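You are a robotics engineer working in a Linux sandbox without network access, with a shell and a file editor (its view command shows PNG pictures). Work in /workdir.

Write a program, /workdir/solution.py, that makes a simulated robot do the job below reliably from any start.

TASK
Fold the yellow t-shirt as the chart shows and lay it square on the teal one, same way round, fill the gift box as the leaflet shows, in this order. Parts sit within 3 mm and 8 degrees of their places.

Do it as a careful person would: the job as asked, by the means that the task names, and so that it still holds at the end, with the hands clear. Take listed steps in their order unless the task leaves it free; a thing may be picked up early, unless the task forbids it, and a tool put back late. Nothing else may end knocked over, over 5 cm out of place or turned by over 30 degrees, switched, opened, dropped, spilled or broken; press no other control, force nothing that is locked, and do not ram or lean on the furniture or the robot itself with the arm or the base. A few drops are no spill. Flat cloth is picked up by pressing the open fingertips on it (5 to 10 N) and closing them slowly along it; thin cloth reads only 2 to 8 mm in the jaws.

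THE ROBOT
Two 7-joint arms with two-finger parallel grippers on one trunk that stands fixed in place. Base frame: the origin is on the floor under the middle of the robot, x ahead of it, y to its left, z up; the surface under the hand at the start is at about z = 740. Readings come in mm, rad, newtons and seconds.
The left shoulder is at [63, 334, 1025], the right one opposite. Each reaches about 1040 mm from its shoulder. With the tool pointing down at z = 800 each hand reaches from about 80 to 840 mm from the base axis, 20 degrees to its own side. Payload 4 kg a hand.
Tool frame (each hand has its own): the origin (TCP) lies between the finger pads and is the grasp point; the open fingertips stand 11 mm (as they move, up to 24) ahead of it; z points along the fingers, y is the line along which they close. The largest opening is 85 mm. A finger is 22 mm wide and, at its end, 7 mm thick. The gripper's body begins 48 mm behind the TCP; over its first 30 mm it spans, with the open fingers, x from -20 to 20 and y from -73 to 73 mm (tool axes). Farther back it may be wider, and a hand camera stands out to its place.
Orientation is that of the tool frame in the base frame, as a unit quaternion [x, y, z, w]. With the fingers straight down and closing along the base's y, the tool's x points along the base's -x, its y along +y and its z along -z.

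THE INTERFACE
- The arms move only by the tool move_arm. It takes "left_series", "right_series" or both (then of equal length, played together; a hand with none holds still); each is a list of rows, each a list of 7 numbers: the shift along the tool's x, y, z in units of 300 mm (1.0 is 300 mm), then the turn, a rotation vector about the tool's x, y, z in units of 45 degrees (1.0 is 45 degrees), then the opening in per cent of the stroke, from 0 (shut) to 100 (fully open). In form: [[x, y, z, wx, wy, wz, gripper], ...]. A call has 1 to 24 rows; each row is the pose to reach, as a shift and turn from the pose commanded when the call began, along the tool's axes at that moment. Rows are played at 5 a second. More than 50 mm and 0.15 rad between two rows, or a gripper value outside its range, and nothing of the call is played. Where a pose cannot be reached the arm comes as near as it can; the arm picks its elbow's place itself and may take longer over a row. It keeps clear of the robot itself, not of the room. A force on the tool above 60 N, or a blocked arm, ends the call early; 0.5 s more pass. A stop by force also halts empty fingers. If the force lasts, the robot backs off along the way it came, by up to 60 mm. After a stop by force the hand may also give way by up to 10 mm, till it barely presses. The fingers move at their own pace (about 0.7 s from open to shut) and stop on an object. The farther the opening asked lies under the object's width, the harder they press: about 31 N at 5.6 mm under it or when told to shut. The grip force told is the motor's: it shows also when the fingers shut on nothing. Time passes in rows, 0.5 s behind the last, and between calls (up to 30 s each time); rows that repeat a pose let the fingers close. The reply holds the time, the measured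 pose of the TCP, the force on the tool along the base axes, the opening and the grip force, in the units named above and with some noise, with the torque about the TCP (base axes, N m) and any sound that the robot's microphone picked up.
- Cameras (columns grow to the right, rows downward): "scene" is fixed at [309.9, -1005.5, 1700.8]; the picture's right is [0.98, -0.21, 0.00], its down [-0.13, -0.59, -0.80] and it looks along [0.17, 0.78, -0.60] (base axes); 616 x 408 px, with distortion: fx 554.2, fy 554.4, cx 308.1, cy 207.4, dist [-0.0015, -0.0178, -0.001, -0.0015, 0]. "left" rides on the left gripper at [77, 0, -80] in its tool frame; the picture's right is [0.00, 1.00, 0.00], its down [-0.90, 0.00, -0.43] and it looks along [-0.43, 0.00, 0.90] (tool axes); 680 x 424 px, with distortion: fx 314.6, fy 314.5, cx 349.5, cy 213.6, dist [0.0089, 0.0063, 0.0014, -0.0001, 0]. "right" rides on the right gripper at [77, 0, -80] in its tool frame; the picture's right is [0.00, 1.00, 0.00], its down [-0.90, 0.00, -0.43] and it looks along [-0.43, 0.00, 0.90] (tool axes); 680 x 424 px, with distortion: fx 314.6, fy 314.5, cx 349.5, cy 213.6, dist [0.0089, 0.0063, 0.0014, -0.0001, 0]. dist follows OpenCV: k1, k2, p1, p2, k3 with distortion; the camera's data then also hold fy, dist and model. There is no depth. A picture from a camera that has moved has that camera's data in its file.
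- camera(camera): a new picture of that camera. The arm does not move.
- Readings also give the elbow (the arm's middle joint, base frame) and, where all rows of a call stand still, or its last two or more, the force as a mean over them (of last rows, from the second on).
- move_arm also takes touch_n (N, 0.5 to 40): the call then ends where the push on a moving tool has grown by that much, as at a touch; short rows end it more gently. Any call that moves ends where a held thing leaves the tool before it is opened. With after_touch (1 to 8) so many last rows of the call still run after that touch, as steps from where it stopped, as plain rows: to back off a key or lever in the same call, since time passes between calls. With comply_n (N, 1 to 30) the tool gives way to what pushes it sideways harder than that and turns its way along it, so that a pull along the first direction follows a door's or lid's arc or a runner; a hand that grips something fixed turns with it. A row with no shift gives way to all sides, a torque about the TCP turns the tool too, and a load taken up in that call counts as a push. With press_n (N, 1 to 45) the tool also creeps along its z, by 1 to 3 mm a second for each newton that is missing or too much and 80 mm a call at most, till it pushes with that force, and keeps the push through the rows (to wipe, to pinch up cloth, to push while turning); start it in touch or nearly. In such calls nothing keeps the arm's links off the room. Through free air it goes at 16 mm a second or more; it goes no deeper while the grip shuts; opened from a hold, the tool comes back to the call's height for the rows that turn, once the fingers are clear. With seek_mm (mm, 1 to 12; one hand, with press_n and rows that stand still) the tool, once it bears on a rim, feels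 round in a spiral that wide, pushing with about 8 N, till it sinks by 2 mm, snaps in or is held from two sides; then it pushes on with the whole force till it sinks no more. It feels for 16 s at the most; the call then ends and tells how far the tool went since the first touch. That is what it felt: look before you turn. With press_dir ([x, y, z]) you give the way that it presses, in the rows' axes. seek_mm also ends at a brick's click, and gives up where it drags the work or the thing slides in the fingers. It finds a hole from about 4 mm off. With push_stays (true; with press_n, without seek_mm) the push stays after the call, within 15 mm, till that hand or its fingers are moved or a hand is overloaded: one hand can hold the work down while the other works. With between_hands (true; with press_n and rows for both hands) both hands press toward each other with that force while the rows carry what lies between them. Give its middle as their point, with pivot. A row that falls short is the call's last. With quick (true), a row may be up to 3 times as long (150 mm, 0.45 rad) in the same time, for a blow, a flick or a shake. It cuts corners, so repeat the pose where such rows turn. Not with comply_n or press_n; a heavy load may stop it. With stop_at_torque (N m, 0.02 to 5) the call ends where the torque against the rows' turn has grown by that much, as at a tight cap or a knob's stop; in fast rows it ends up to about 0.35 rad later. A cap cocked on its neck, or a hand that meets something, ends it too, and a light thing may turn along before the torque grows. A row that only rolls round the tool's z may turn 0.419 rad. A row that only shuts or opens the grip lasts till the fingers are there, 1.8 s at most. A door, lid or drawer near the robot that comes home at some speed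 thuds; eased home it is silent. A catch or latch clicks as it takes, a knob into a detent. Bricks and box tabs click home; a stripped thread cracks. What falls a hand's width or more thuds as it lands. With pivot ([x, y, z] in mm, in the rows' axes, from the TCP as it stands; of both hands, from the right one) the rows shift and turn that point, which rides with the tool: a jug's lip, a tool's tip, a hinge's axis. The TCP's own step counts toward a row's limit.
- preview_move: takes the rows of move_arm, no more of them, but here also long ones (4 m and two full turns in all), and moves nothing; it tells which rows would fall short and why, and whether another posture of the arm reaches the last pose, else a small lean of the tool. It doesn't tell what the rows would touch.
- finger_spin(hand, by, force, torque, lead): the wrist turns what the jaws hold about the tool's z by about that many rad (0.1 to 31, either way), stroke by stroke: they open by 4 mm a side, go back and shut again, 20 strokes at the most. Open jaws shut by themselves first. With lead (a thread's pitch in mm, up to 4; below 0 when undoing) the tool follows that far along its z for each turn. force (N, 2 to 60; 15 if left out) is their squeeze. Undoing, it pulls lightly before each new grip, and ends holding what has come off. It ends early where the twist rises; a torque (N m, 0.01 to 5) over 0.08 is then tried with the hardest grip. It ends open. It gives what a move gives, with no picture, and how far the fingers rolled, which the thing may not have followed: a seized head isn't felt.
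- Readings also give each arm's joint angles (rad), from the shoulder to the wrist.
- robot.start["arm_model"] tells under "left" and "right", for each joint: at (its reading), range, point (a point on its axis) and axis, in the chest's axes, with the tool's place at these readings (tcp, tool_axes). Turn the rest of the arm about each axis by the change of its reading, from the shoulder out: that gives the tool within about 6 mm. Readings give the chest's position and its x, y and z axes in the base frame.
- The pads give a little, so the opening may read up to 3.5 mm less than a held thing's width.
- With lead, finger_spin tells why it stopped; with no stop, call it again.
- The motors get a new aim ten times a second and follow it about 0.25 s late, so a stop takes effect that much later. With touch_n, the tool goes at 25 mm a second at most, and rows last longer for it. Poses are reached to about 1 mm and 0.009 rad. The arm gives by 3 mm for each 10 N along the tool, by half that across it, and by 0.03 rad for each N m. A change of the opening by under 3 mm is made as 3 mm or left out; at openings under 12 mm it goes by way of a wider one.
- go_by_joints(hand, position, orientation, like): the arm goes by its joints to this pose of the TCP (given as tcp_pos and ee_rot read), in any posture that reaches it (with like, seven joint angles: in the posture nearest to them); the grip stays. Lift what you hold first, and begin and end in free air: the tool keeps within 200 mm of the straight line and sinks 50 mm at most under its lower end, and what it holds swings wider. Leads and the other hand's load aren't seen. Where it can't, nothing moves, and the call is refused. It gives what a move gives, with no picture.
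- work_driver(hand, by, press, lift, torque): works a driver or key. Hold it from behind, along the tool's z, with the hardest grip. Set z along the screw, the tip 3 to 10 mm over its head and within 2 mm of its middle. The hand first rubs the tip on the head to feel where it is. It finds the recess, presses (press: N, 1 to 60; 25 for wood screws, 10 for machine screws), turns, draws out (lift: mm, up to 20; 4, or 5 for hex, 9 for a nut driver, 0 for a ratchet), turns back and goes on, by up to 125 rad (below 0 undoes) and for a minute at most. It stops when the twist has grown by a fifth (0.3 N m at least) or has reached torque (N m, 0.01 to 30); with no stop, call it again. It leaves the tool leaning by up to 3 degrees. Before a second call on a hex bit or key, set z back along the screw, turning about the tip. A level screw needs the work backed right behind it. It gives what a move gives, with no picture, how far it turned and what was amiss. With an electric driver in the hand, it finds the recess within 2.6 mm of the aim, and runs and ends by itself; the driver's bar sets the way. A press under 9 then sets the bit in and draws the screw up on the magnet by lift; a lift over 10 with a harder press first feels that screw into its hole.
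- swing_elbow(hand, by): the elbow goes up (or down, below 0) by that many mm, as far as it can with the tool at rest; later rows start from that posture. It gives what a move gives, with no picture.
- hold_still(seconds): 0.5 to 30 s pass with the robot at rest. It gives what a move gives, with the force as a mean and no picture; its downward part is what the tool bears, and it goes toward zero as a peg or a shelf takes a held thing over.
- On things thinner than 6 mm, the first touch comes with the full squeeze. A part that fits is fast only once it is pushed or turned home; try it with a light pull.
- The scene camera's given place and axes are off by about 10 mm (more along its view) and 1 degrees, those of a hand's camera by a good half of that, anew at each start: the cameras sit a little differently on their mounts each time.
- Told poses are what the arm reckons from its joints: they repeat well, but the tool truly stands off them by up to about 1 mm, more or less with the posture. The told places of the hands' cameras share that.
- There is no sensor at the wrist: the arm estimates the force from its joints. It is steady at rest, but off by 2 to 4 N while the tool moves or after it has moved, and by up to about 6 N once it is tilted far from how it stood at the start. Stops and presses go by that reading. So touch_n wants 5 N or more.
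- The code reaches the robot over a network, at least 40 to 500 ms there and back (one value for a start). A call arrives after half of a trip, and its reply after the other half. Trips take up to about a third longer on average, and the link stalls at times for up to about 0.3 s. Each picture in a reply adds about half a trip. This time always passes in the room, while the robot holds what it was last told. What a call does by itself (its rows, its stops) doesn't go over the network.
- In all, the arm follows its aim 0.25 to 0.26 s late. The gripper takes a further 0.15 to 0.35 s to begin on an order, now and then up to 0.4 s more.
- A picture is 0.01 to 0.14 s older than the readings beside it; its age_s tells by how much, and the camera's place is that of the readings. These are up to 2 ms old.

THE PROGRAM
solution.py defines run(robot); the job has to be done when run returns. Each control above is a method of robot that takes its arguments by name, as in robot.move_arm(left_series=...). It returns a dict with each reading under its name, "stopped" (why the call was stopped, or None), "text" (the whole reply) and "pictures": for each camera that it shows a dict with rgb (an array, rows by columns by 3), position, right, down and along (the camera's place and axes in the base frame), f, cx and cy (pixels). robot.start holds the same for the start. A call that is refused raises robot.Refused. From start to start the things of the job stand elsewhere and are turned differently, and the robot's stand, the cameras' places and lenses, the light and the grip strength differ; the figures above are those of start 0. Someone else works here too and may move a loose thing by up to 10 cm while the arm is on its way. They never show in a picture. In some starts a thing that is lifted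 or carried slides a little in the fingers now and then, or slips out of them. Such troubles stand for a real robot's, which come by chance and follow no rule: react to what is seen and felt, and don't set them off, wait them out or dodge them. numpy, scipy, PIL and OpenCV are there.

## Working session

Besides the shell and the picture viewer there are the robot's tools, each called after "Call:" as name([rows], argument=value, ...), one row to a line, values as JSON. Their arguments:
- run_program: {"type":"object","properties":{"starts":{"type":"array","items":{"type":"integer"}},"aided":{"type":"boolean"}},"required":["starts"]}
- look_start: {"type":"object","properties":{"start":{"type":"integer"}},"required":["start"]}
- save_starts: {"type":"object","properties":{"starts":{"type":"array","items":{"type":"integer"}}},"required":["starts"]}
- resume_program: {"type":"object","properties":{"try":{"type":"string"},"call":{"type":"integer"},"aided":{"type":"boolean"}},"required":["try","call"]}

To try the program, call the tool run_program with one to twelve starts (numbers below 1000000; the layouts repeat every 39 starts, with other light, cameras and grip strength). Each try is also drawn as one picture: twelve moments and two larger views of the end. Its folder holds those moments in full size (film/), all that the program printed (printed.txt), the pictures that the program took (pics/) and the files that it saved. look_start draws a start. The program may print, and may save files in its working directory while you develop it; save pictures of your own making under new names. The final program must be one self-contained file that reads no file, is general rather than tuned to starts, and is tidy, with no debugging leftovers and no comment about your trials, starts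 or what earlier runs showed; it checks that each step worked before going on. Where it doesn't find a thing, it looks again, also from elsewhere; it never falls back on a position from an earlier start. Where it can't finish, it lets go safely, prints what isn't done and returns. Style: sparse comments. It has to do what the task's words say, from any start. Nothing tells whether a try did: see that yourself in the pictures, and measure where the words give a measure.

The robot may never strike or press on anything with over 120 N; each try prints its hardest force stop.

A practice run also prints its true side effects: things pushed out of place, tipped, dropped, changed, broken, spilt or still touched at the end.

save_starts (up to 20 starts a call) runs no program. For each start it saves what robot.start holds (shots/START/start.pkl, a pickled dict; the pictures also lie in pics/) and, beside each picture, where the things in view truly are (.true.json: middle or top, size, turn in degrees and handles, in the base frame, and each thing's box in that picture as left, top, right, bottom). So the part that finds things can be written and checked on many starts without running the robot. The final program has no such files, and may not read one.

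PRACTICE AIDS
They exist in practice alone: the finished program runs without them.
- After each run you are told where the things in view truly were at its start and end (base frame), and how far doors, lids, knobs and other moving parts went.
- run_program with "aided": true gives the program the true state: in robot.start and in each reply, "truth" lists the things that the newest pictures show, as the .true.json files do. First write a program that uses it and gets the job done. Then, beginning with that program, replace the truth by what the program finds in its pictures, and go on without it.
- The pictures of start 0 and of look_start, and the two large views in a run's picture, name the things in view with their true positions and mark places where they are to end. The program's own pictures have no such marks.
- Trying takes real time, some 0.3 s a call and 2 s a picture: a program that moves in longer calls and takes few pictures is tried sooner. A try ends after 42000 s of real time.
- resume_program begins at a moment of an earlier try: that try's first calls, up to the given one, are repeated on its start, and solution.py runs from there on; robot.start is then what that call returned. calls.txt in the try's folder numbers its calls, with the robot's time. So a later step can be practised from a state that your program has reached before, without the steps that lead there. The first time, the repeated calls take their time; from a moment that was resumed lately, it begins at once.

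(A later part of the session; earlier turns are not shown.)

Call:
run_program(starts=[68,61,63,67,44,54], aided=true)

```text
start 68: the program crashed; ended at 2098 s after 1345 calls; force stops 0; side effects: gb box was pushed out of place; gb tee is still touched; picture: runs/034_start68/film.png
truly, at the start (base frame, mm): yellow t-shirt middle [695.0, 474.0, 761.0], its own corners (two of the hem, then the upper outer ends) [[660.0, 463.0, 751.0], [685.0, 475.0, 741.0], [727.0, 428.0, 741.0], [608.0, 519.0, 741.0]], the middle of its top edge [722.0, 527.0, 743.0], 22% lying open; small glasses case middle [542.0, 70.0, 759.0], turned 2.0 degrees; strap tin middle [495.0, -226.0, 757.0], turned 71.0 degrees; lens mist bottle middle [533.0, -100.0, 783.0], turned 115.0 degrees; sun stick middle [453.0, 13.0, 771.0], turned -19.0 degrees; wipes box middle [535.0, 233.0, 770.0], turned 14.0 degrees; gift box middle [720.0, -30.0, 754.0], turned -90.0 degrees; folded teal t-shirt middle [717.0, 25.0, 754.0], turned -90.0 degrees; blue cloth middle [666.0, -292.0, 762.0], its own corners [[679.0, -345.0, 740.0], [778.0, -297.0, 740.0], [721.0, -346.0, 771.0], [630.0, -225.0, 740.0]], 20% lying open
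truly, at the end (base frame, mm): yellow t-shirt middle [523.0, 29.0, 778.0], its own corners (two of the hem, then the upper outer ends) [[557.0, 119.0, 771.0], [621.0, -30.0, 765.0], [612.0, 6.0, 769.0], [557.0, 39.0, 782.0]], the middle of its top edge [610.0, 120.0, 766.0], 32% lying open; small glasses case middle [387.0, 0.0, 765.0], turned -149.0 degrees; strap tin middle [495.0, -226.0, 757.0], turned 71.0 degrees; lens mist bottle middle [485.0, -125.0, 783.0], turned 131.0 degrees; sun stick middle [378.0, -38.0, 771.0], turned -13.0 degrees; wipes box middle [440.0, -90.0, 770.0], turned 82.0 degrees; folded teal t-shirt middle [554.0, 44.0, 754.0], turned -57.0 degrees; gift box middle [576.0, -3.0, 754.0], turned -54.0 degrees; blue cloth middle [666.0, -292.0, 762.0], its own corners [[679.0, -345.0, 740.0], [778.0, -297.0, 740.0], [721.0, -346.0, 771.0], [630.0, -225.0, 740.0]], 20% lying open
e gripped
While clearing the table: the glasses case could not be gripped
While clearing the table: the glasses case could not be gripped
While clearing the table: the glasses case could not be gripped
While clearing the table: the glasses case could not be gripped
While clearing the table: the glasses case could not be gripped
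While clearing the table: the glasses case could not be gripped
While clearing the table: the glasses case could not be gripped
While folding the shirt: the table could not be cleared
While clearing the table: the glasses case could not be gripped
While filling the box: the glasses case could not be gripped
While filling the box: the glasses case could not be gripped
Traceback (most recent call last):
  File "solution.py", line 1565, in run
    _run(Spy(robot))
    ~~~~^^^^^^^^^^^^
  File "solution.py", line 1443, in run
    fill_box(bench, remaining)
    ~~~~~~~~^^^^^^^^^^^^^^^^^^
  File "solution.py", line 891, in fill_box
    if insert(bench, part, remaining):
       ~~~~~~^^^^^^^^^^^^^^^^^^^^^^^^
  File "solution.py", line 875, in insert
    lean = take(bench, hand, part, least_lean(hand, bench.box.point(*part.pocket, 0), bench.box.yaw + part.yaw))
  File "solution.py", line 806, in take
    if grasp(bench.arms, hand, p, down(grip_yaw(bench, hand, part, pose), lean), part, part.size[1]):
       ~~~~~^^^^^^^^^^^^^^^^^^^^^^^^^^^^^^^^^^^^^^^^^^^^^^^^^^^^^^^^^^^^^^^^^^^^^^^^^^^^^^^^^^^^^^^^
  File "solution.py", line 750, in grasp
    clamp(arms, hand, part, width)
    ~~~~~^^^^^^^^^^^^^^^^^^^^^^^^^
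  File "solution.py", line 740, in clamp
    arms.grip([hand], (width - part.squeeze) / 0.85)
    ~~~~~~~~~^^^^^^^^^^^^^^^^^^^^^^^^^^^^^^^^^^^^^^^
  File "solution.py", line 557, in grip
    self.play({hand: [(*self.pose[hand], opening)] for hand in hands})
    ~~~~~~~~~^^^^^^^^^^^^^^^^^^^^^^^^^^^^^^^^^^^^^^^^^^^^^^^^^^^^^^^^^
  File "solution.py", line 528, in play
    self.state = self.robot.move_arm(**self.series(piece), **options)
                 ~~~~~~~~~~~~~~~~~~~^^^^^^^^^^^^^^^^^^^^^^^^^^^^^^^^^
  File "solution.py", line 1485, in wrapped
    if time.time() - T0 > MAX_TIME[0]: raise RuntimeError('dev stop: time')
                                       ^^^^^^^^^^^^^^^^^^^^^^^^^^^^^^^^^^^^
RuntimeError: dev stop: time

start 61: the program ran to its end; ended at 552 s after 298 calls; force stops 0; side effects: none; picture: runs/034_start61/film.png
truly, at the start (base frame, mm): yellow t-shirt middle [707.0, 315.0, 761.0], its own corners (two of the hem, then the upper outer ends) [[672.0, 309.0, 751.0], [698.0, 317.0, 741.0], [733.0, 265.0, 741.0], [627.0, 370.0, 741.0]], the middle of its top edge [741.0, 364.0, 743.0], 23% lying open; small glasses case middle [448.0, 25.0, 759.0], turned 70.0 degrees; strap tin middle [426.0, -122.0, 757.0], turned -6.0 degrees; lens mist bottle middle [525.0, -220.0, 783.0], turned 161.0 degrees; sun stick middle [372.0, -343.0, 771.0], turned 103.0 degrees; wipes box middle [592.0, 113.0, 770.0], turned -37.0 degrees; folded teal t-shirt middle [717.0, -75.0, 754.0], turned -90.0 degrees
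truly, at the end (base frame, mm): yellow t-shirt middle [706.0, -74.0, 780.0], its own corners (two of the hem, then the upper outer ends) [[783.0, -30.0, 769.0], [765.0, -128.0, 777.0], [732.0, -125.0, 778.0], [716.0, -58.0, 778.0]], the middle of its top edge [835.0, -68.0, 766.0], 31% lying open; small glasses case middle [781.0, -237.0, 765.0], turned 91.0 degrees; strap tin middle [683.0, -210.0, 763.0], turned -47.0 degrees; lens mist bottle middle [683.0, -268.0, 789.0], turned 148.0 degrees; sun stick middle [625.0, -206.0, 777.0], turned -165.0 degrees; wipes box middle [624.0, -262.0, 776.0], turned -90.0 degrees; blue cloth middle [666.0, -392.0, 762.0], its own corners [[679.0, -445.0, 740.0], [778.0, -397.0, 740.0], [721.0, -446.0, 771.0], [630.0, -325.0, 740.0]], 20% lying open
Done.

start 63: the program ran to its end; ended at 628 s after 302 calls; force stops 0; side effects: none; picture: runs/034_start63/film.png
truly, at the start (base frame, mm): yellow t-shirt middle [782.0, 255.0, 761.0], its own corners (two of the hem, then the upper outer ends) [[749.0, 242.0, 750.0], [772.0, 256.0, 741.0], [817.0, 212.0, 741.0], [692.0, 294.0, 741.0]], the middle of its top edge [805.0, 311.0, 743.0], 23% lying open; small glasses case middle [546.0, -78.0, 759.0], turned -160.0 degrees; strap tin middle [542.0, -239.0, 757.0], turned -157.0 degrees; lens mist bottle middle [462.0, -237.0, 783.0], turned -5.0 degrees; sun stick middle [593.0, -393.0, 771.0], turned -119.0 degrees; wipes box middle [589.0, 152.0, 770.0], turned 118.0 degrees; blue cloth middle [716.0, -442.0, 762.0], its own corners [[729.0, -495.0, 740.0], [828.0, -447.0, 740.0], [771.0, -496.0, 771.0], [680.0, -375.0, 740.0]], 20% lying open; gift box middle [770.0, -180.0, 754.0], turned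 -90.0 degrees; folded teal t-shirt middle [767.0, -125.0, 754.0], turned -90.0 degrees
truly, at the end (base frame, mm): yellow t-shirt middle [760.0, -126.0, 780.0], its own corners (two of the hem, then the upper outer ends) [[834.0, -81.0, 770.0], [840.0, -164.0, 769.0], [775.0, -145.0, 779.0], [816.0, -94.0, 782.0]], the middle of its top edge [881.0, -134.0, 766.0], 29% lying open; small glasses case middle [827.0, -287.0, 765.0], turned 90.0 degrees; strap tin middle [730.0, -262.0, 763.0], turned -167.0 degrees; lens mist bottle middle [730.0, -319.0, 789.0], turned -18.0 degrees; sun stick middle [671.0, -256.0, 777.0], turned -22.0 degrees; wipes box middle [671.0, -313.0, 776.0], turned 90.0 degrees; blue cloth middle [716.0, -442.0, 762.0], its own corners [[729.0, -495.0, 740.0], [828.0, -447.0, 740.0], [771.0, -496.0, 771.0], [680.0, -375.0, 740.0]], 20% lying open
Done.

start 67: the program ran to its end; ended at 596 s after 334 calls; force stops 0; side effects: none; picture: runs/034_start67/film.png
truly, at the start (base frame, mm): yellow t-shirt middle [715.0, 340.0, 761.0], its own corners (two of the hem, then the upper outer ends) [[682.0, 327.0, 750.0], [706.0, 341.0, 741.0], [751.0, 297.0, 741.0], [625.0, 378.0, 741.0]], the middle of its top edge [738.0, 396.0, 743.0], 23% lying open; small glasses case middle [619.0, 98.0, 759.0], turned -57.0 degrees; strap tin middle [563.0, -41.0, 757.0], turned -168.0 degrees; lens mist bottle middle [585.0, -296.0, 783.0], turned 39.0 degrees; sun stick middle [577.0, -170.0, 771.0], turned 20.0 degrees; wipes box middle [472.0, 90.0, 770.0], turned -32.0 degrees; gift box middle [770.0, -180.0, 754.0], turned -90.0 degrees; folded teal t-shirt middle [767.0, -125.0, 754.0], turned -90.0 degrees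; blue cloth middle [716.0, -442.0, 762.0], its own corners [[729.0, -495.0, 740.0], [828.0, -447.0, 740.0], [771.0, -496.0, 771.0], [680.0, -375.0, 740.0]], 20% lying open
truly, at the end (base frame, mm): yellow t-shirt middle [752.0, -124.0, 781.0], its own corners (two of the hem, then the upper outer ends) [[823.0, -99.0, 776.0], [837.0, -166.0, 772.0], [769.0, -139.0, 774.0], [789.0, -67.0, 779.0]], the middle of its top edge [876.0, -128.0, 766.0], 27% lying open; small glasses case middle [828.0, -287.0, 765.0], turned -90.0 degrees; strap tin middle [729.0, -261.0, 763.0], turned 162.0 degrees; lens mist bottle middle [729.0, -318.0, 789.0], turned 35.0 degrees; sun stick middle [672.0, -257.0, 777.0], turned 93.0 degrees; wipes box middle [672.0, -313.0, 776.0], turned -90.0 degrees; blue cloth middle [716.0, -442.0, 762.0], its own corners [[729.0, -495.0, 740.0], [828.0, -447.0, 740.0], [771.0, -496.0, 771.0], [680.0, -375.0, 740.0]], 20% lying open
Done.

start 44: the program ran to its end; ended at 515 s after 302 calls; force stops 0; side effects: none; picture: runs/034_start44/film.png
truly, at the start (base frame, mm): yellow t-shirt middle [790.0, 206.0, 761.0], its own corners (two of the hem, then the upper outer ends) [[755.0, 217.0, 750.0], [783.0, 213.0, 741.0], [791.0, 150.0, 741.0], [743.0, 292.0, 741.0]], the middle of its top edge [842.0, 235.0, 743.0], 22% lying open; small glasses case middle [537.0, -241.0, 759.0], turned 75.0 degrees; strap tin middle [562.0, -63.0, 757.0], turned -29.0 degrees; lens mist bottle middle [569.0, -376.0, 783.0], turned -76.0 degrees; sun stick middle [598.0, -150.0, 771.0], turned 143.0 degrees; wipes box middle [636.0, 7.0, 770.0], turned -13.0 degrees; gift box middle [770.0, -280.0, 754.0], turned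 -90.0 degrees; blue cloth middle [716.0, -542.0, 762.0], its own corners [[729.0, -595.0, 740.0], [828.0, -547.0, 740.0], [771.0, -596.0, 771.0], [680.0, -475.0, 740.0]], 20% lying open; folded teal t-shirt middle [767.0, -225.0, 754.0], turned -90.0 degrees
truly, at the end (base frame, mm): yellow t-shirt middle [762.0, -219.0, 780.0], its own corners (two of the hem, then the upper outer ends) [[848.0, -180.0, 774.0], [843.0, -265.0, 771.0], [791.0, -264.0, 783.0], [781.0, -158.0, 780.0]], the middle of its top edge [883.0, -208.0, 765.0], 30% lying open; small glasses case middle [829.0, -388.0, 765.0], turned 90.0 degrees; strap tin middle [730.0, -361.0, 763.0], turned -72.0 degrees; lens mist bottle middle [729.0, -419.0, 789.0], turned -71.0 degrees; sun stick middle [671.0, -356.0, 777.0], turned -131.0 degrees; wipes box middle [672.0, -412.0, 776.0], turned -90.0 degrees; blue cloth middle [716.0, -542.0, 762.0], its own corners [[729.0, -595.0, 740.0], [828.0, -547.0, 740.0], [771.0, -596.0, 771.0], [680.0, -475.0, 740.0]], 20% lying open
Done.

start 54: the program ran to its end; ended at 486 s after 299 calls; force stops 0; side effects: none; picture: runs/034_start54/film.png
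truly, at the start (base frame, mm): yellow t-shirt middle [596.0, 487.0, 761.0], its own corners (two of the hem, then the upper outer ends) [[562.0, 500.0, 750.0], [589.0, 494.0, 741.0], [591.0, 431.0, 741.0], [556.0, 576.0, 741.0]], the middle of its top edge [650.0, 512.0, 743.0], 23% lying open; small glasses case middle [424.0, 112.0, 759.0], turned 122.0 degrees; strap tin middle [324.0, -43.0, 757.0], turned 92.0 degrees; lens mist bottle middle [471.0, -179.0, 783.0], turned -168.0 degrees; sun stick middle [480.0, -92.0, 771.0], turned -97.0 degrees; wipes box middle [490.0, 307.0, 770.0], turned 41.0 degrees; gift box middle [670.0, -30.0, 754.0], turned -90.0 degrees; folded teal t-shirt middle [667.0, 25.0, 754.0], turned -90.0 degrees; blue cloth middle [616.0, -292.0, 762.0], its own corners [[629.0, -345.0, 740.0], [728.0, -297.0, 740.0], [671.0, -346.0, 771.0], [580.0, -225.0, 740.0]], 20% lying open; gift box leaflet middle [901.0, -20.0, 873.0], turned -90.0 degrees
truly, at the end (base frame, mm): yellow t-shirt middle [650.0, 23.0, 783.0], its own corners (two of the hem, then the upper outer ends) [[718.0, 58.0, 773.0], [729.0, -15.0, 769.0], [662.0, -15.0, 781.0], [673.0, 92.0, 790.0]], the middle of its top edge [767.0, 14.0, 766.0], 27% lying open; small glasses case middle [733.0, -141.0, 765.0], turned 91.0 degrees; strap tin middle [635.0, -116.0, 763.0], turned 45.0 degrees; lens mist bottle middle [636.0, -173.0, 789.0], turned 157.0 degrees; sun stick middle [577.0, -112.0, 777.0], turned -36.0 degrees; wipes box middle [577.0, -169.0, 776.0], turned 91.0 degrees; blue cloth middle [616.0, -292.0, 762.0], its own corners [[629.0, -345.0, 740.0], [728.0, -297.0, 740.0], [671.0, -346.0, 771.0], [580.0, -225.0, 740.0]], 20% lying open
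Done.
```

```bash
cd /workdir && ls && wc -l fin/*.py && grep -n -E 'PRINT|!!|^STEP|find_box \[|fit_box' runs/034_start68/log.txt | head -100
```

```text
build.sh
data
fin
mk.sh
pics
runs
shots
solution.py
src
start0
tools
view
  166 fin/1_geometry.py
  136 fin/2_vision.py
  186 fin/3_things.py
  104 fin/4_arms.py
  306 fin/5_bench.py
   92 fin/6_shirt.py
  220 fin/7_unfold.py
  126 fin/8_fold.py
  116 fin/9_run.py
 1452 total
14:    find_box [719.5, -32.2, 0.0] -0.21
18:    find_box [719.2, -30.9, 0.0] -0.14
49:    find_box [719.5, -31.8, 0.0] 0.16
68:41 t78 r64 move hover:710<grasp:754 | r [540.9, 69.1, 915.8] F[0, 0, 2] w44.0 g0 e1294 !! stopped in row 4 (right hand): the held thing left the tool; the commanded pose is now the measured one
69:PRINT While clearing the table: stopped in row 4 (right hand): the held thing left the tool; the commanded pose is now the measured one
74:    find_box [718.9, -32.6, 0.0] -0.22
127:PRINT While clearing the table: the glasses case could not be gripped
131:    find_box [712.8, -25.6, 0.0] 2.49
183:PRINT While clearing the table: the glasses case could not be gripped
188:    find_box [707.5, -24.0, 0.0] 3.35
240:PRINT While clearing the table: the glasses case could not be gripped
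244:    find_box [700.7, -21.6, 0.0] 5.46
296:PRINT While clearing the table: the glasses case could not be gripped
300:    find_box [698.4, -21.7, 0.0] 6.18
352:PRINT While clearing the table: the glasses case could not be gripped
356:    find_box [692.7, -18.5, 0.0] 7.49
408:PRINT While clearing the table: the glasses case could not be gripped
412:    find_box [689.1, -15.9, 0.0] 8.28
464:PRINT While clearing the table: the glasses case could not be gripped
468:    find_box [684.6, -14.8, 0.0] 9.24
520:PRINT While clearing the table: the glasses case could not be gripped
524:    find_box [681.2, -15.7, 0.0] 10.01
576:PRINT While clearing the table: the glasses case could not be gripped
580:    find_box [675.3, -13.1, 0.0] 11.33
632:PRINT While clearing the table: the glasses case could not be gripped
636:    find_box [672.6, -12.2, 0.0] 11.97
688:PRINT While clearing the table: the glasses case could not be gripped
692:    find_box [668.2, -10.2, 0.0] 13.07
744:PRINT While clearing the table: the glasses case could not be gripped
745:PRINT While folding the shirt: the table could not be cleared
750:    find_box [664.5, -9.7, 0.0] 14.07
802:PRINT While clearing the table: the glasses case could not be gripped
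806:    find_box [659.2, -11.0, 0.0] 15.22
858:PRINT While clearing the table: the glasses case could not be gripped
862:    find_box [655.4, -8.9, 0.0] 16.33
914:PRINT While clearing the table: the glasses case could not be gripped
918:    find_box [649.9, -7.6, 0.0] 17.3
970:PRINT While clearing the table: the glasses case could not be gripped
974:    find_box [645.5, -5.1, 0.0] 18.79
1026:PRINT While clearing the table: the glasses case could not be gripped
1030:    find_box [640.1, -6.4, 0.0] 19.93
1082:PRINT While clearing the table: the glasses case could not be gripped
1086:    find_box [636.6, -4.5, 0.0] 21.17
1138:PRINT While clearing the table: the glasses case could not be gripped
1142:    find_box [630.4, -5.6, 0.0] 22.39
1194:PRINT While clearing the table: the glasses case could not be gripped
1198:    find_box [623.9, -3.1, 0.0] 24.09
1250:PRINT While clearing the table: the glasses case could not be gripped
1254:    find_box [619.1, -4.7, 0.0] 25.31
1306:PRINT While clearing the table: the glasses case could not be gripped
1310:    find_box [613.1, -1.9, 0.0] 26.7
1362:PRINT While clearing the table: the glasses case could not be gripped
1366:    find_box [609.2, -2.9, 0.0] 27.7
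1418:PRINT While clearing the table: the glasses case could not be gripped
1422:    find_box [604.5, -2.2, 0.0] 29.04
1474:PRINT While clearing the table: the glasses case could not be gripped
1478:    find_box [599.2, -3.6, 0.0] 30.28
1530:PRINT While clearing the table: the glasses case could not be gripped
1531:PRINT While folding the shirt: the table could not be cleared
1536:    find_box [592.9, -2.4, 0.0] 31.83
1588:PRINT While clearing the table: the glasses case could not be gripped
1592:    find_box [587.3, -4.1, 0.0] 33.12
1641:STEP lay_by_hem call 1163
1663:STEP fold_side call 1180
1687:STEP fold_side call 1197
1715:STEP fold_hem call 1216
1734:STEP turn_over call 1230
1759:1250 t1945 r3283 move final_looks:1553<overhang:1558 | l [467.4, 326.1, 907.7] F[-1, -1, 2] w85.2 g0 e979 !!LOW | r [473.7, 41.0, 1026.2] F[0, -1, -1] w85.2 g0 e1405
1770:    find_box [587.7, -2.5, 0.0] 33.13
1822:PRINT While filling the box: the glasses case could not be gripped
1827:    find_box [585.1, -3.8, 0.0] 36.15
1880:PRINT While filling the box: the glasses case could not be gripped
1884:    find_box [574.2, -3.5, 0.0] 36.19
```

```bash
cd /workdir && cat fin/1_*.py fin/2_*.py
```

```text
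"""Folds the yellow t-shirt onto the teal one, then fills the gift box. Lengths are in mm, angles in degrees."""
import itertools
import math
from collections import namedtuple

import cv2
import numpy as np
from scipy.ndimage import map_coordinates, uniform_filter1d
from scipy.optimize import least_squares, minimize
from scipy.spatial import cKDTree
from scipy.spatial.transform import Rotation as Rot

HANDS = ("left", "right")
SIDE = {"left": 1, "right": -1}
TABLE = 740.0
UPPER_ARM, FOREARM, WRIST = 421.0, 314.0, 310.0
CAMERA_AT = np.array([76.5, 0, -80.6])
CAMERA_AXES = np.array([[0, 1, 0], [-0.9026, 0, -0.4305], [-0.4305, 0, 0.9026]])
UP = np.array([0, 0, 1.0])
Pose = namedtuple("Pose", "p rot")


class Fault(Exception):
    """A step did not go as planned."""


class Missed(Fault):
    """A grip on the shirt failed before anything was moved, so the step can be tried again."""


# Geometry

def vec(*values):
    return np.array(values, float)


def at(xy, z):
    return vec(xy[0], xy[1], z)


def unit(v):
    return np.asarray(v, float) / np.linalg.norm(v)


def bearing(v):
    return math.degrees(math.atan2(v[1], v[0]))


def heading(angle):
    return vec(math.cos(math.radians(angle)), math.sin(math.radians(angle)), 0)


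def wrap(angle, period=360):
    return (angle + period / 2) % period - period / 2


def turned(angle):
    return Rot.from_euler("z", angle, degrees=True)


class Frame:
    """A frame on the table: s runs along the bearing yaw, t to its left."""

    def __init__(self, origin, yaw):
        self.origin, self.yaw = at(origin, 0), yaw
        self.along, self.left = heading(yaw), heading(yaw + 90)

    def point(self, s, t, z):
        return self.origin + np.multiply.outer(s, self.along) + np.multiply.outer(t, self.left) + np.multiply.outer(z, UP)

    def local(self, points):
        return (points - self.origin) @ np.array([self.along, self.left]).T


def shoulder(hand):
    return vec(60, 330 * SIDE[hand], 1025)


def outward(hand, p):
    return bearing(p - shoulder(hand))


def down(yaw, lean=0.0, toward=None):
    """Fingers down with the camera on the side yaw, leant so that the tips swing toward a bearing (yaw if none)."""
    axis = heading((yaw if toward is None else toward) - 90)
    return Rot.from_rotvec(math.radians(lean) * axis) * Rot.from_euler("zx", [-yaw, 180], degrees=True)


def pitched(rot, angle):
    return Rot.from_euler("y", -angle, degrees=True) * rot


def posture(hand, p, rot):
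    """Yaw, counted without passing the end of the wrist's travel, and the rotation vector of the lean."""
    z = rot.apply(UP)
    swing = vec(z[1], -z[0], 0) * math.acos(np.clip(-z[2], -1, 1)) / max(math.hypot(z[0], z[1]), 1e-9)
    out = outward(hand, p)
    return out + wrap(bearing((Rot.from_rotvec(-swing) * rot).apply([1, 0, 0])) - out), swing


def between(hand, start, end, n):
    """n poses on the straight way from one pose to another."""
    (yaw0, swing0), (yaw1, swing1) = posture(hand, *start[:2]), posture(hand, *end[:2])
    return [(start[0] + (end[0] - start[0]) * f, Rot.from_rotvec(swing0 + (swing1 - swing0) * f) * down(yaw0 + (yaw1 - yaw0) * f))
            for f in np.arange(1, n + 1) / n]


def gaze(eye, target, yaw=0.0):
    """Pose that puts the hand's camera at eye and the target in the part of its picture that the fingers leave free."""
    along = unit(target - eye)
    right = unit(np.cross(along, heading(yaw) + 0.3 * UP))
    rot = Rot.from_matrix(np.array([right, np.cross(along, right), along]).T @ CAMERA_AXES) * Rot.from_euler("y", -10, degrees=True)
    return eye - rot.apply(CAMERA_AT), rot


def tips(p, rot):
    """Pose that brings the lowest edge of the shut fingertips to p."""
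    x, y = np.clip(rot.as_matrix()[2, :2] / 0.15, -1, 1)
    return p - rot.apply([-11 * x, -7 * y, 24]), rot


def reaches(hand, p, rot):
    return 255 < np.linalg.norm(p - rot.apply(WRIST * UP) - shoulder(hand)) < 712


def planar_joints(hand, p, lean):
    """Shoulder, elbow and wrist angles (rad) with the elbow up and the tool leant away from the shoulder."""
    d, lean = p - shoulder(hand), math.radians(lean)
    u, v = math.hypot(d[0], d[1]) - WRIST * math.sin(lean), d[2] + WRIST * math.cos(lean)
    elbow = math.acos(np.clip((u * u + v * v - UPPER_ARM ** 2 - FOREARM ** 2) / (2 * UPPER_ARM * FOREARM), -1, 1))
    upper = math.atan2(u, v) - math.atan2(FOREARM * math.sin(elbow), UPPER_ARM + FOREARM * math.cos(elbow))
    return upper, elbow, math.pi - lean - upper - elbow


def easy(hand, p, yaw):
    """The most upright orientation in which the hand reaches p with ease."""
    for lean in sorted(range(-40, 110, 2), key=abs):
        _, elbow, wrist = planar_joints(hand, p, lean)
        if 0.5 < elbow < 2.35 and abs(wrist) < 1.85:
            return down(yaw, lean, outward(hand, p))
    raise Fault("a place is out of reach")


def eased(hand, p, rot):
    """The pose, pitched forward or back as little as brings it within reach."""
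    for pitch in sorted(range(-30, 62, 2), key=abs):
        if reaches(hand, p, pitched(rot, pitch)):
            return p, pitched(rot, pitch)
    return p, easy(hand, p, posture(hand, p, rot)[0])


def links(hand, p, rot):
    """Points along the arm with its elbow up, and the arm's radius at each."""
    top, wrist = shoulder(hand), p - rot.apply(WRIST * UP)
    d, u = min(np.linalg.norm(wrist - top), UPPER_ARM + FOREARM), unit(wrist - top)
    ahead = (d * d + UPPER_ARM ** 2 - FOREARM ** 2) / (2 * d)
    elbow = top + u * ahead + unit(UP - u * u[2]) * math.sqrt(max(UPPER_ARM ** 2 - ahead ** 2, 0))
    arm = [np.linspace(top, elbow, 9), np.linspace(elbow, wrist, 7), np.linspace(wrist, p - rot.apply(110 * UP), 5)]
    gripper = p + rot.apply([(0, 40, -60), (0, -40, -60), (75, 25, -85), (75, -25, -85), (0, 0, 0)])
    return np.vstack(arm + [gripper]), np.repeat([55, 45, 25], [16, 5, 5])


def gap(left, right):
    """Clearance between the arms in these two poses."""
    (a, radius_a), (b, radius_b) = links("left", *left[:2]), links("right", *right[:2])
    return (np.linalg.norm(a[:, None] - b, axis=2) - radius_a[:, None] - radius_b).min()


# Pictures

YELLOW, TEAL, RED = (-76, 13), (183, 15), (-12, 16)  # hue and its tolerance
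TABLE_TINT = vec(-0.13, -0.13)


def ramp(x, zero, one):
    return np.clip((x - zero) / (one - zero), 0, 1).astype(np.float32)


def blobs(mask, least):
    """Masks of the connected patches of at least this many pixels, the largest first."""
    _, labels, stats, _ = cv2.connectedComponentsWithStats(mask.astype(np.uint8))
    areas = stats[1:, cv2.CC_STAT_AREA]
    return [labels == k + 1 for k in np.argsort(-areas) if areas[k] >= least]


def morph(mask, operation, size):
    return cv2.morphologyEx(mask.astype(np.uint8), operation, cv2.getStructuringElement(cv2.MORPH_ELLIPSE, (size, size)))


class View:
    """A picture with its camera. mount corrects the camera's told place, cast its colours."""

    def __init__(self, picture, mount=np.zeros(6), cast=np.zeros(2)):
        self.rgb = np.ascontiguousarray(picture["rgb"])
        self.told_eye = np.array(picture["position"], float)
        self.told_axes = np.array([picture["right"], picture["down"], picture["along"]], float)
        self.correct(mount)
        self.K = np.array([[picture["f"], 0, picture["cx"]], [0, picture.get("fy", picture["f"]), picture["cy"]], [0, 0, 1.0]])
        self.dist = np.array(picture.get("dist", np.zeros(5)), float)
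        self.grey = cv2.cvtColor(self.rgb, cv2.COLOR_RGB2GRAY).astype(np.float32)
        light = np.log(cv2.GaussianBlur(self.rgb.astype(np.float32), (0, 0), 0.8) + 4)
        self.tint = (light[..., ::2] - light[..., 1:2] - cast).astype(np.float32)

    def correct(self, mount):
        self.eye = self.told_eye + mount[3:] @ self.told_axes
        self.axes = Rot.from_rotvec(mount[:3]).as_matrix().T @ self.told_axes
        return self

    def project(self, points):
        c = (np.asarray(points, float) - self.eye) @ self.axes.T
        z = np.where(c[..., 2] > 1, c[..., 2], np.nan)
        x, y = c[..., 0] / z, c[..., 1] / z
        r2 = np.where(x * x + y * y < 3.5, x * x + y * y, np.nan)
        k1, k2, p1, p2, k3 = self.dist
        gain = 1 + r2 * (k1 + r2 * (k2 + r2 * k3))
        u = x * gain + 2 * p1 * x * y + p2 * (r2 + 2 * x * x)
        v = y * gain + p1 * (r2 + 2 * y * y) + 2 * p2 * x * y
        return np.nan_to_num(np.stack([u, v], -1) * self.K.diagonal()[:2] + self.K[:2, 2], nan=-1e4)

    def rays(self, pixels):
        flat = cv2.undistortPoints(np.asarray(pixels, float).reshape(-1, 1, 2), self.K, self.dist).reshape(-1, 2)
        return np.c_[flat, np.ones(len(flat))] @ self.axes

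    def on_plane(self, pixels, z):
        d = self.rays(pixels)
        return self.eye + d * ((z - self.eye[2]) / d[:, 2])[:, None]

    def sample(self, image, points):
        """The image's values at a grid of points in space; 0 outside the picture."""
        uv = self.project(points).astype(np.float32)
        return cv2.remap(image, uv[..., 0], uv[..., 1], cv2.INTER_LINEAR)

    def colour(self, hue, tolerance):
        """How well each pixel matches a strong colour, from 0 to 1."""
        strength, angle = cv2.cartToPolar(self.tint[..., 0].copy(), self.tint[..., 1].copy(), angleInDegrees=True)
        return ramp(strength, 0.3, 0.5) * ramp(np.abs(wrap(angle - hue)), tolerance + 3, tolerance - 3)

    def neutral(self):
        tint = cv2.GaussianBlur(self.tint, (0, 0), 0.8)
        return ramp(tint.sum(2), -0.19, -0.09) * ramp(np.linalg.norm(tint, axis=2), 0.26, 0.18)

    def table(self):
        return ramp(np.linalg.norm(cv2.GaussianBlur(self.tint, (0, 0), 1.2) - TABLE_TINT, axis=2), 0.14, 0.08)

    def clear(self):
        """1 where the open fingers leave the view free."""
        mask = np.ones(self.grey.shape, np.float32)
        for k in (1, -1):
            shape = vec((100, 35), (175, 35), (360, 190), (360, 230), (125, 230), (100, 100)) * (k, 1) + self.K[:2, 2]
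            cv2.fillPoly(mask, [shape.astype(np.int32)], 0)
        return mask


def colour_cast(view):
    """The camera's colour cast, from a picture that mostly shows the table."""
    tints = view.tint[20:280:2, 120:560:2].reshape(-1, 2)
    middle = vec(-0.15, -0.16)
    for reach in (0.15, 0.08, 0.05):
        middle = np.median(tints[np.argsort(np.linalg.norm(tints - middle, axis=1))[:int(reach * 4 * len(tints))]], 0)
    return middle - TABLE_TINT


def edge_near(image, spots, across, reach):
    """Where the image rises most steeply along each direction within reach of its spot, and by how much a pixel."""
    steps = np.arange(-reach - 0.5, reach + 0.51, 0.1)
    where = spots[:, None] + across[:, None] * steps[:, None]
    profile = map_coordinates(image, [where[..., 1], where[..., 0]], order=3, mode="nearest")
    rise = profile[:, 10:] - profile[:, :-10]
    return spots + across * steps[5:-5][rise.argmax(1)][:, None], rise.max(1)


def edge_normals(spots, along, bright):
    across = (along - spots)[:, ::-1] * (1, -1)
    return across * (np.sign(np.sum(across * (bright - spots), 1)) / (np.linalg.norm(across, axis=1) + 1e-9))[:, None]


def mount_error(pictures):
    """How a hand's camera sits off its told mount, from the edges of the open finger pads in its pictures."""
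    view, grey = View(pictures[0]), np.mean([View(picture).grey for picture in pictures], 0)
    view.told_eye, view.told_axes = CAMERA_AT, CAMERA_AXES
    edges = (((6, 42.5, 11), (-5, 42.5, 11), (0, 0, 1), 10), ((-11.1, 42.5, 4), (-11.1, 42.5, -20), (-1, 0, 0), 14),
             ((11, 48.9, -4), (11, 48.9, -24), (0, -1, 0), 12), ((11, 44.8, -26.5), (11, 48, -26.5), (0, 0, 1), 6))
    spots, along, bright = np.array([np.array([p, p + unit(np.subtract(b, a)), p + n]) * (1, k, 1) for k in (1, -1)
                                     for a, b, n, count in edges for p in np.linspace(a, b, count)]).transpose(1, 0, 2)

    def seen(mount, points=spots):
        return view.correct(mount).project(points)

    mount = np.zeros(6)
    across = edge_normals(seen(mount), seen(mount, along), seen(mount, bright))
    gy, gx = np.gradient(cv2.GaussianBlur(np.log(grey + 20), (0, 0), 2))
    steps = np.arange(-12, 12.1, 0.75)
    shifts = np.array(list(itertools.product(steps, steps, 2 * steps)))
    c = (spots - CAMERA_AT) @ CAMERA_AXES.T - shifts[:, None]
    u, v = (np.rint(c[..., i] / c[..., 2] * view.K[i, i] + view.K[i, 2]).astype(int).clip(0, grey.shape[1 - i] - 1) for i in (0, 1))
    mount[3:] = shifts[np.minimum(gx[v, u] * across[:, 0] + gy[v, u] * across[:, 1], 0.1).sum(1).argmax()]
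    sharp, spread = cv2.GaussianBlur(grey, (0, 0), 0.8), vec(0.007, 0.007, 0.007, 4, 4, 8)
    for reach in (4, 2.5, 2):
        hits, rise = edge_near(sharp, seen(mount), across, reach)
        mount = least_squares(lambda m: np.r_[np.sum((seen(m) - hits) * across, 1) * (rise > 2), 0.15 * m / spread],
                              mount, loss="cauchy", f_scale=0.3, x_scale=spread).x
    return mount
```

```bash
cd /workdir && cat fin/3_*.py fin/4_*.py
```

```text
# The box and its parts

def block(x, y, z, radius=0.0):
    corners = np.array(list(itertools.product((-1, 1), repeat=3)), float)
    if not radius:
        return corners * vec(x, y, z) / 2
    ball = np.array([unit(v) for v in itertools.product((0, 1), repeat=3) if any(v)]) * radius
    return (corners[:, None] * (vec(x, y, z) / 2 - radius + ball)).reshape(-1, 3)


def drum(diameter, low, high):
    return np.array([heading(a) * diameter / 2 + z * UP for z in (low, high) for a in range(0, 360, 15)])


# In a part's own frame the jaws close along y. pocket and yaw are in the box's frame; hold is the fingertips' height.
Part = namedtuple("Part", "name colour size solids label round pocket yaw hold squeeze")
PARTS = (
    Part("glasses case", (122, 14), (125, 50, 38), [block(124, 49, 38, 13)], [], False, (57.7, -106.6), 0, 22, 6),
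    Part("strap tin", None, (40, 40, 34), [drum(40, 5, 17)], [], True, (-39.9, -80.8), 0, 21.5, 6),
    Part("mist bottle", (59, 22), (28, 28, 86), [drum(27.5, -43, -13), drum(27.5, 11, 17), drum(19, 17, 43)],
         [drum(27.5, -13, 11)], True, (-39.9, -137.5), 0, 40, 5),
    Part("wipes box", (214, 15), (24, 42, 60), [block(24, 42, 60)], [], False, (-97.6, -131.5), 0, 36, 2.2),
    Part("sun stick", (-46, 19), (22, 22, 62), [drum(22, -31, -2), drum(22, 23, 31)], [drum(22, -2, 23)], True, (-97.6, -75.9), 90, 38, 5),
)
BOX_SIZE, FLOOR, FOAM, RIM, TEAL_TOP = (262, 332), TABLE + 4, TABLE + 23.2, TABLE + 28, TABLE + 25


def standing(pose):
    return pose.rot.apply(UP)[2] > 0.9


def part_mask(view, part):
    return view.colour(*part.colour) if part.colour else view.neutral()


def silhouette(view, part, pose):
    """The part's colour as it would cover the picture: a window of the picture and the cover in it."""
    solids = [(pose.p + pose.rot.apply(solid), shade) for group, shade in ((part.solids, 255), (part.label, 0)) for solid in group]
    solids.sort(key=lambda entry: -np.linalg.norm(entry[0].mean(0) - view.eye))
    hulls = [cv2.convexHull(view.project(solid).astype(np.float32))[:, 0] for solid, _ in solids]
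    size = np.array(view.grey.shape[::-1])
    low = np.clip(np.vstack(hulls).min(0) - 8, 0, size - 1).astype(int)
    high = np.clip(np.vstack(hulls).max(0) + 9, low + 1, size).astype(int)
    cover = np.zeros((high - low)[::-1], np.uint8)
    for hull, (_, shade) in zip(hulls, solids):
        inset = hull - 0.6 * np.sign(hull - hull.mean(0))
        cv2.fillConvexPoly(cover, np.rint((inset - low) * 16).astype(np.int32), shade, cv2.LINE_AA, 4)
    return np.s_[low[1]:high[1], low[0]:high[0]], cover / np.float32(255)


def match(view, mask, part, pose):
    """How well the part in this pose explains the mask, from 0 to 1."""
    window, cover = silhouette(view, part, pose)
    shared = float(np.sum(cover * mask[window]))
    return shared / (cover.sum() + mask[window].sum() - shared + 1e-6)


def fit_part(view, mask, part, place, start, steps):
    """The pose place(x) in which the part covers the mask best, and how well."""
    def misfit(x):
        window, cover = silhouette(view, part, place(x))
        return -float(np.sum(cover * (mask[window] - 0.3)))

    simplex = np.vstack([start, start + np.diag(steps)])
    pose = place(minimize(misfit, start, method="Nelder-Mead", options={"initial_simplex": simplex, "xatol": 0.05, "fatol": 0.5}).x)
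    return pose, match(view, mask, part, pose)


def rests(part):
    """The ways in which the part can lie, upright first, each with the part's shape as it shows then."""
    yield Rot.identity(), part
    if part.size[0] < 2 * part.size[2]:
        yield Rot.from_euler("y", 90, degrees=True), part if part.colour else part._replace(solids=[drum(37, -17, 17)])
    if part.size[0] < part.size[1]:
        yield Rot.from_euler("x", 90, degrees=True), part


def label_up(view, part, pose):
    """The lying part's pose, turned end for end if its white label shows in the lower half."""
    axis, top = pose.rot.apply(UP), pose.p + UP * abs(pose.rot.apply(part.size)[2]) / 2
    band = np.multiply.outer(np.linspace(3, 11, 9), axis)[:, None] + np.multiply.outer(np.linspace(-7, 7, 15), np.cross(UP, axis))
    upper, lower = (np.percentile(view.sample(view.rgb.min(2), top + k * band), 85) for k in (1, -1))
    return Pose(pose.p, turned(180) * pose.rot) if lower > 1.1 * upper and not part.label else pose


def find_part(view, part, support):
    """The part's pose and the quality of the match. support gives the height of what is under a place, or None."""
    mask, best = part_mask(view, part) * view.clear(), (None, 0)
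    joined = morph(mask > 0.5, cv2.MORPH_CLOSE, 2 * int((5500 if part.label else 600) / (view.eye[2] - TABLE)) + 3)
    for blob in blobs(joined, 25):
        rows, columns = np.nonzero(blob)
        floor = support(view.on_plane([columns.mean(), rows.mean()], TABLE + part.size[2] / 2)[0])
        if floor is None:
            continue
        for k, (rest, shape) in enumerate(rests(part)):
            z = floor + abs(rest.apply(part.size)[2]) / 2
            middle = view.on_plane([columns.mean(), rows.mean()], z)[0, :2]

            def place(x):
                return Pose(at(x, z), turned(x[2]) * rest if len(x) > 2 else rest)

            if 0.3 < len(rows) / (silhouette(view, shape, place(middle))[1].sum() + 1) < 4:
                starts = [middle] if part.round and k == 0 else [np.r_[middle, yaw] for yaw in range(0, 360 if part.label else 180, 60)]
                for start in starts:
                    pose, quality = fit_part(view, mask, shape, place, start, (4, 4, 20)[:len(start)])
                    best = max(best, (pose, quality * (0.93 if k else 1)), key=lambda found: found[1])
    return (label_up(view, part, best[0]), best[1]) if best[0] and not standing(best[0]) else best


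def seated(view, box, part):
    """Whether the part shows down in its pocket rather than on the foam."""
    def matching(foot):
        middle = foot + part.size[2] / 2
        shape = part._replace(solids=[np.maximum(solid, (-np.inf, -np.inf, FOAM - middle)) for solid in part.solids])
        return match(view, part_mask(view, part), shape, Pose(box.point(*part.pocket, middle), turned(box.yaw)))

    return matching(FLOOR) > max(matching(FOAM), 0.35)


def rim(middle, size, z, round_, brighter):
    """Points round a rim in the box's frame, each with a second one along the rim and a third on its brighter side."""
    x, y = np.array(size[:2]) / 2 + 0.55
    if round_:
        spots = [(heading(a) * x, a) for a in range(0, 360, 12)]
    else:
        spots = [(heading(a) * out + heading(a + 90) * u, a)
                 for a, out, half in ((0, x, y), (90, y, x), (180, x, y), (270, y, x)) for u in np.arange(4 - half, half - 3, 5)]
    return np.array([(p, p + heading(a + 90), p + brighter * heading(a)) for p, a in spots]) + at(middle, z)


def find_box(view):
    """The box's frame, in which red walls show all round and white foam on the right, or None."""
    red, white = morph(view.colour(*RED) > 0.5, cv2.MORPH_CLOSE, 3), view.neutral()
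    near_red = morph(red, cv2.MORPH_DILATE, 3).astype(np.float32)
    walls = rim((0, 0), np.subtract(BOX_SIZE, 6), RIM, False, 1)[:, 0].T
    foam = rim((0, -106.6), (235, 92), FOAM, False, 1)[:, 0].T

    def likeness(box):
        return view.sample(near_red, box.point(*walls)[None]).mean() + view.sample(white, box.point(*foam)[None]).mean()

    boxes = []
    for blob in blobs(red, 300)[:4]:
        middle, size, angle = cv2.minAreaRect(view.on_plane(np.argwhere(blob)[:, ::-1], RIM)[:, :2].astype(np.float32))
        for quarter, corner in itertools.product(range(4), itertools.product((0, 1, -1), repeat=2)):
            yaw = wrap(angle + 90 * quarter)
            boxes.append(Frame(Frame(middle, yaw).point(*(np.roll(size, quarter) - BOX_SIZE) * corner / 2, 0), yaw))
    box = max(boxes, key=likeness, default=None)
    return box if box and likeness(box) > 1.1 else None


def fit_box(view, box, empty):
    """The box's frame from the edges of the foam and its empty pockets, and how many of their points agree with it."""
    rims = [rim(part.pocket, part.size, FOAM - 2, part.round, 1) for part in empty] + [rim((0, -106.6), (251.5, 108.4), FOAM, False, -1)]
    rims = np.concatenate(rims)
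    rims = rims[view.sample(view.clear(), box.point(*rims[:, 0].T)[None])[0] > 0.9].transpose(1, 0, 2)
    if rims.shape[1] < 30:
        return box, 0
    pivot = rims[0].mean(0) * (1, 1, 0)
    image = cv2.GaussianBlur(np.log(view.grey + 10), (0, 0), 0.7)

    def frame(x):
        yaw = box.yaw + x[2]
        return Frame(box.point(*pivot) + at(x, 0) - turned(yaw).apply(pivot), yaw)

    def seen(x, k=0):
        return view.project(frame(x).point(*rims[k].T))

    x = np.zeros(3)
    across = edge_normals(seen(x), seen(x, 1), seen(x, 2))
    gy, gx = np.gradient(cv2.GaussianBlur(image, (0, 0), 1.3))

    def contrast(x):
        u, v = np.rint(seen(x)).astype(int).clip(0, np.array(image.shape[::-1]) - 1).T
        return np.minimum(gx[v, u] * across[:, 0] + gy[v, u] * across[:, 1], 0.04).sum()

    x = max((vec(dx, dy, 0) for dx in np.arange(-9, 9.1, 1.5) for dy in np.arange(-9, 9.1, 1.5)), key=contrast)
    for reach in (4, 2.5, 2):
        hits, rise = edge_near(image, seen(x), across, reach)

        def misses(x):
            return np.sum((seen(x) - hits) * across, 1) * (rise > 0.025)

        x = least_squares(lambda x: np.r_[misses(x), 0.3 * x[2]], x, loss="cauchy", f_scale=0.7).x
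    return frame(x), int(np.sum((rise > 0.025) & (np.abs(misses(x)) < 0.8)))


# The arms

class Arms:
    """Moves the hands in the base frame. A goal is a position, an orientation and an opening; None keeps each."""

    def __init__(self, robot):
        self.robot, self.state = robot, robot.start
        self.pose = {hand: self.measured(hand) for hand in HANDS}
        self.opening = dict.fromkeys(HANDS, 100)
        self.optics = dict.fromkeys(HANDS, ())

    def measured(self, hand):
        return Pose(np.array(self.state[hand + "_tcp_pos"], float), Rot.from_quat(self.state[hand + "_ee_rot"]))

    def width(self, hand):
        return float(self.state[hand + "_gripper_width"])

    def picture(self, hand):
        return self.robot.camera(camera=hand)["pictures"][hand]

    def look(self, hand):
        return View(self.picture(hand), *self.optics[hand])

    def series(self, paths):
        def row(start, p, rot, opening):
            back = start.rot.inv()
            return np.r_[back.apply(p - start.p) / 300, (back * rot).as_rotvec() / (math.pi / 4), opening].tolist()

        return {hand + "_series": [row(self.pose[hand], *goal) for goal in path] for hand, path in paths.items()}

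    def possible(self, paths):
        return "every row is in reach" in self.robot.preview_move(**self.series(paths))["text"]

    def play(self, paths, **options):
        """Plays a list of goals for each hand. True if a touch that was asked for ended them."""
        for first in range(0, len(next(iter(paths.values()))), 24):
            piece = {hand: path[first:first + 24] for hand, path in paths.items()}
            self.state = self.robot.move_arm(**self.series(piece), **options)
            trouble = self.state["stopped"] or ("out of reach" in self.state["text"] and "a pose was out of reach")
            for hand, path in piece.items():
                self.pose[hand] = self.measured(hand) if trouble or "press_n" in options else Pose(*path[-1][:2])
                self.opening[hand] = path[-1][2]
            if trouble and not options:
                raise Fault(trouble)
            if trouble:
                return True
        return False

    def go(self, goals, step=45, wait=0, **options):
        ends, n = {}, 1
        for hand, goal in goals.items():
            now = (*self.pose[hand], self.opening[hand])
            ends[hand] = [old if new is None else new for old, new in itertools.zip_longest(now, goal)]
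            way = Rot.concatenate([now[1]] + [rot for _, rot in between(hand, now, ends[hand], 8)])
            turn = 8 * (way[:-1].inv() * way[1:]).magnitude().max()
            n = max(n, math.ceil(np.linalg.norm(ends[hand][0] - now[0]) / step), math.ceil(turn / 0.14))
        return self.play({hand: [(*pose, end[2]) for pose in between(hand, self.pose[hand], end, n)] + [end] * wait
                          for hand, end in ends.items()}, **options)

    def move(self, hand, p=None, rot=None, opening=None, **options):
        return self.go({hand: (p, rot, opening)}, **options)

    def shift(self, hands, by, opening=None, **options):
        return self.go({hand: (self.pose[hand].p + by, None, opening) for hand in hands}, **options)

    def grip(self, hands, opening):
        self.play({hand: [(*self.pose[hand], opening)] for hand in hands})

    def rise(self, z):
        """Brings the hands that are lower straight up to z."""
        goals = {hand: eased(hand, at(p, z), rot) for hand, (p, rot) in self.pose.items() if p[2] < z - 1}
        if goals:
            self.go(goals)

    def home(self, hand, p, rot):
        """Goes to the pose by the joints, into the posture with the elbow up."""
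        upper, elbow, wrist = planar_joints(hand, p, math.degrees(np.linalg.norm(posture(hand, p, rot)[1])))
        like = [-SIDE[hand] * math.radians(outward(hand, p)), upper, 0, elbow, 0, wrist, 0]
        try:
            self.state = self.robot.go_by_joints(hand=hand, position=p.tolist(), orientation=rot.as_quat().tolist(), like=like)
        except self.robot.Refused:
            self.move(hand, p, rot)
        self.pose[hand] = self.measured(hand) if self.state["stopped"] else Pose(p, rot)

    def travel(self, goals):
        """Goes through free air, and sets right an arm whose elbow has wandered."""
        try:
            self.go(goals, wait=1)
            astray = [hand for hand in goals if abs(self.state[hand + "_joint angles"][2]) > 0.55]
        except Fault:
            astray = goals
        for hand in astray:
            self.home(hand, *goals[hand][:2])

    def unload(self):
        """Sets down whatever the hands still hold, right under them, and brings them up."""
        for hand in HANDS:
            if self.width(hand) > 0.3 and self.state[hand + "_grasp_force"] > 3:
                p, rot = self.pose[hand]
                self.move(hand, at(p, TABLE + 45), easy(hand, at(p, TABLE + 45), posture(hand, p, rot)[0]), step=5, touch_n=7)
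                self.grip([hand], min(self.width(hand) / 0.85 + 25, 100))
        self.rise(TABLE + 175)
```

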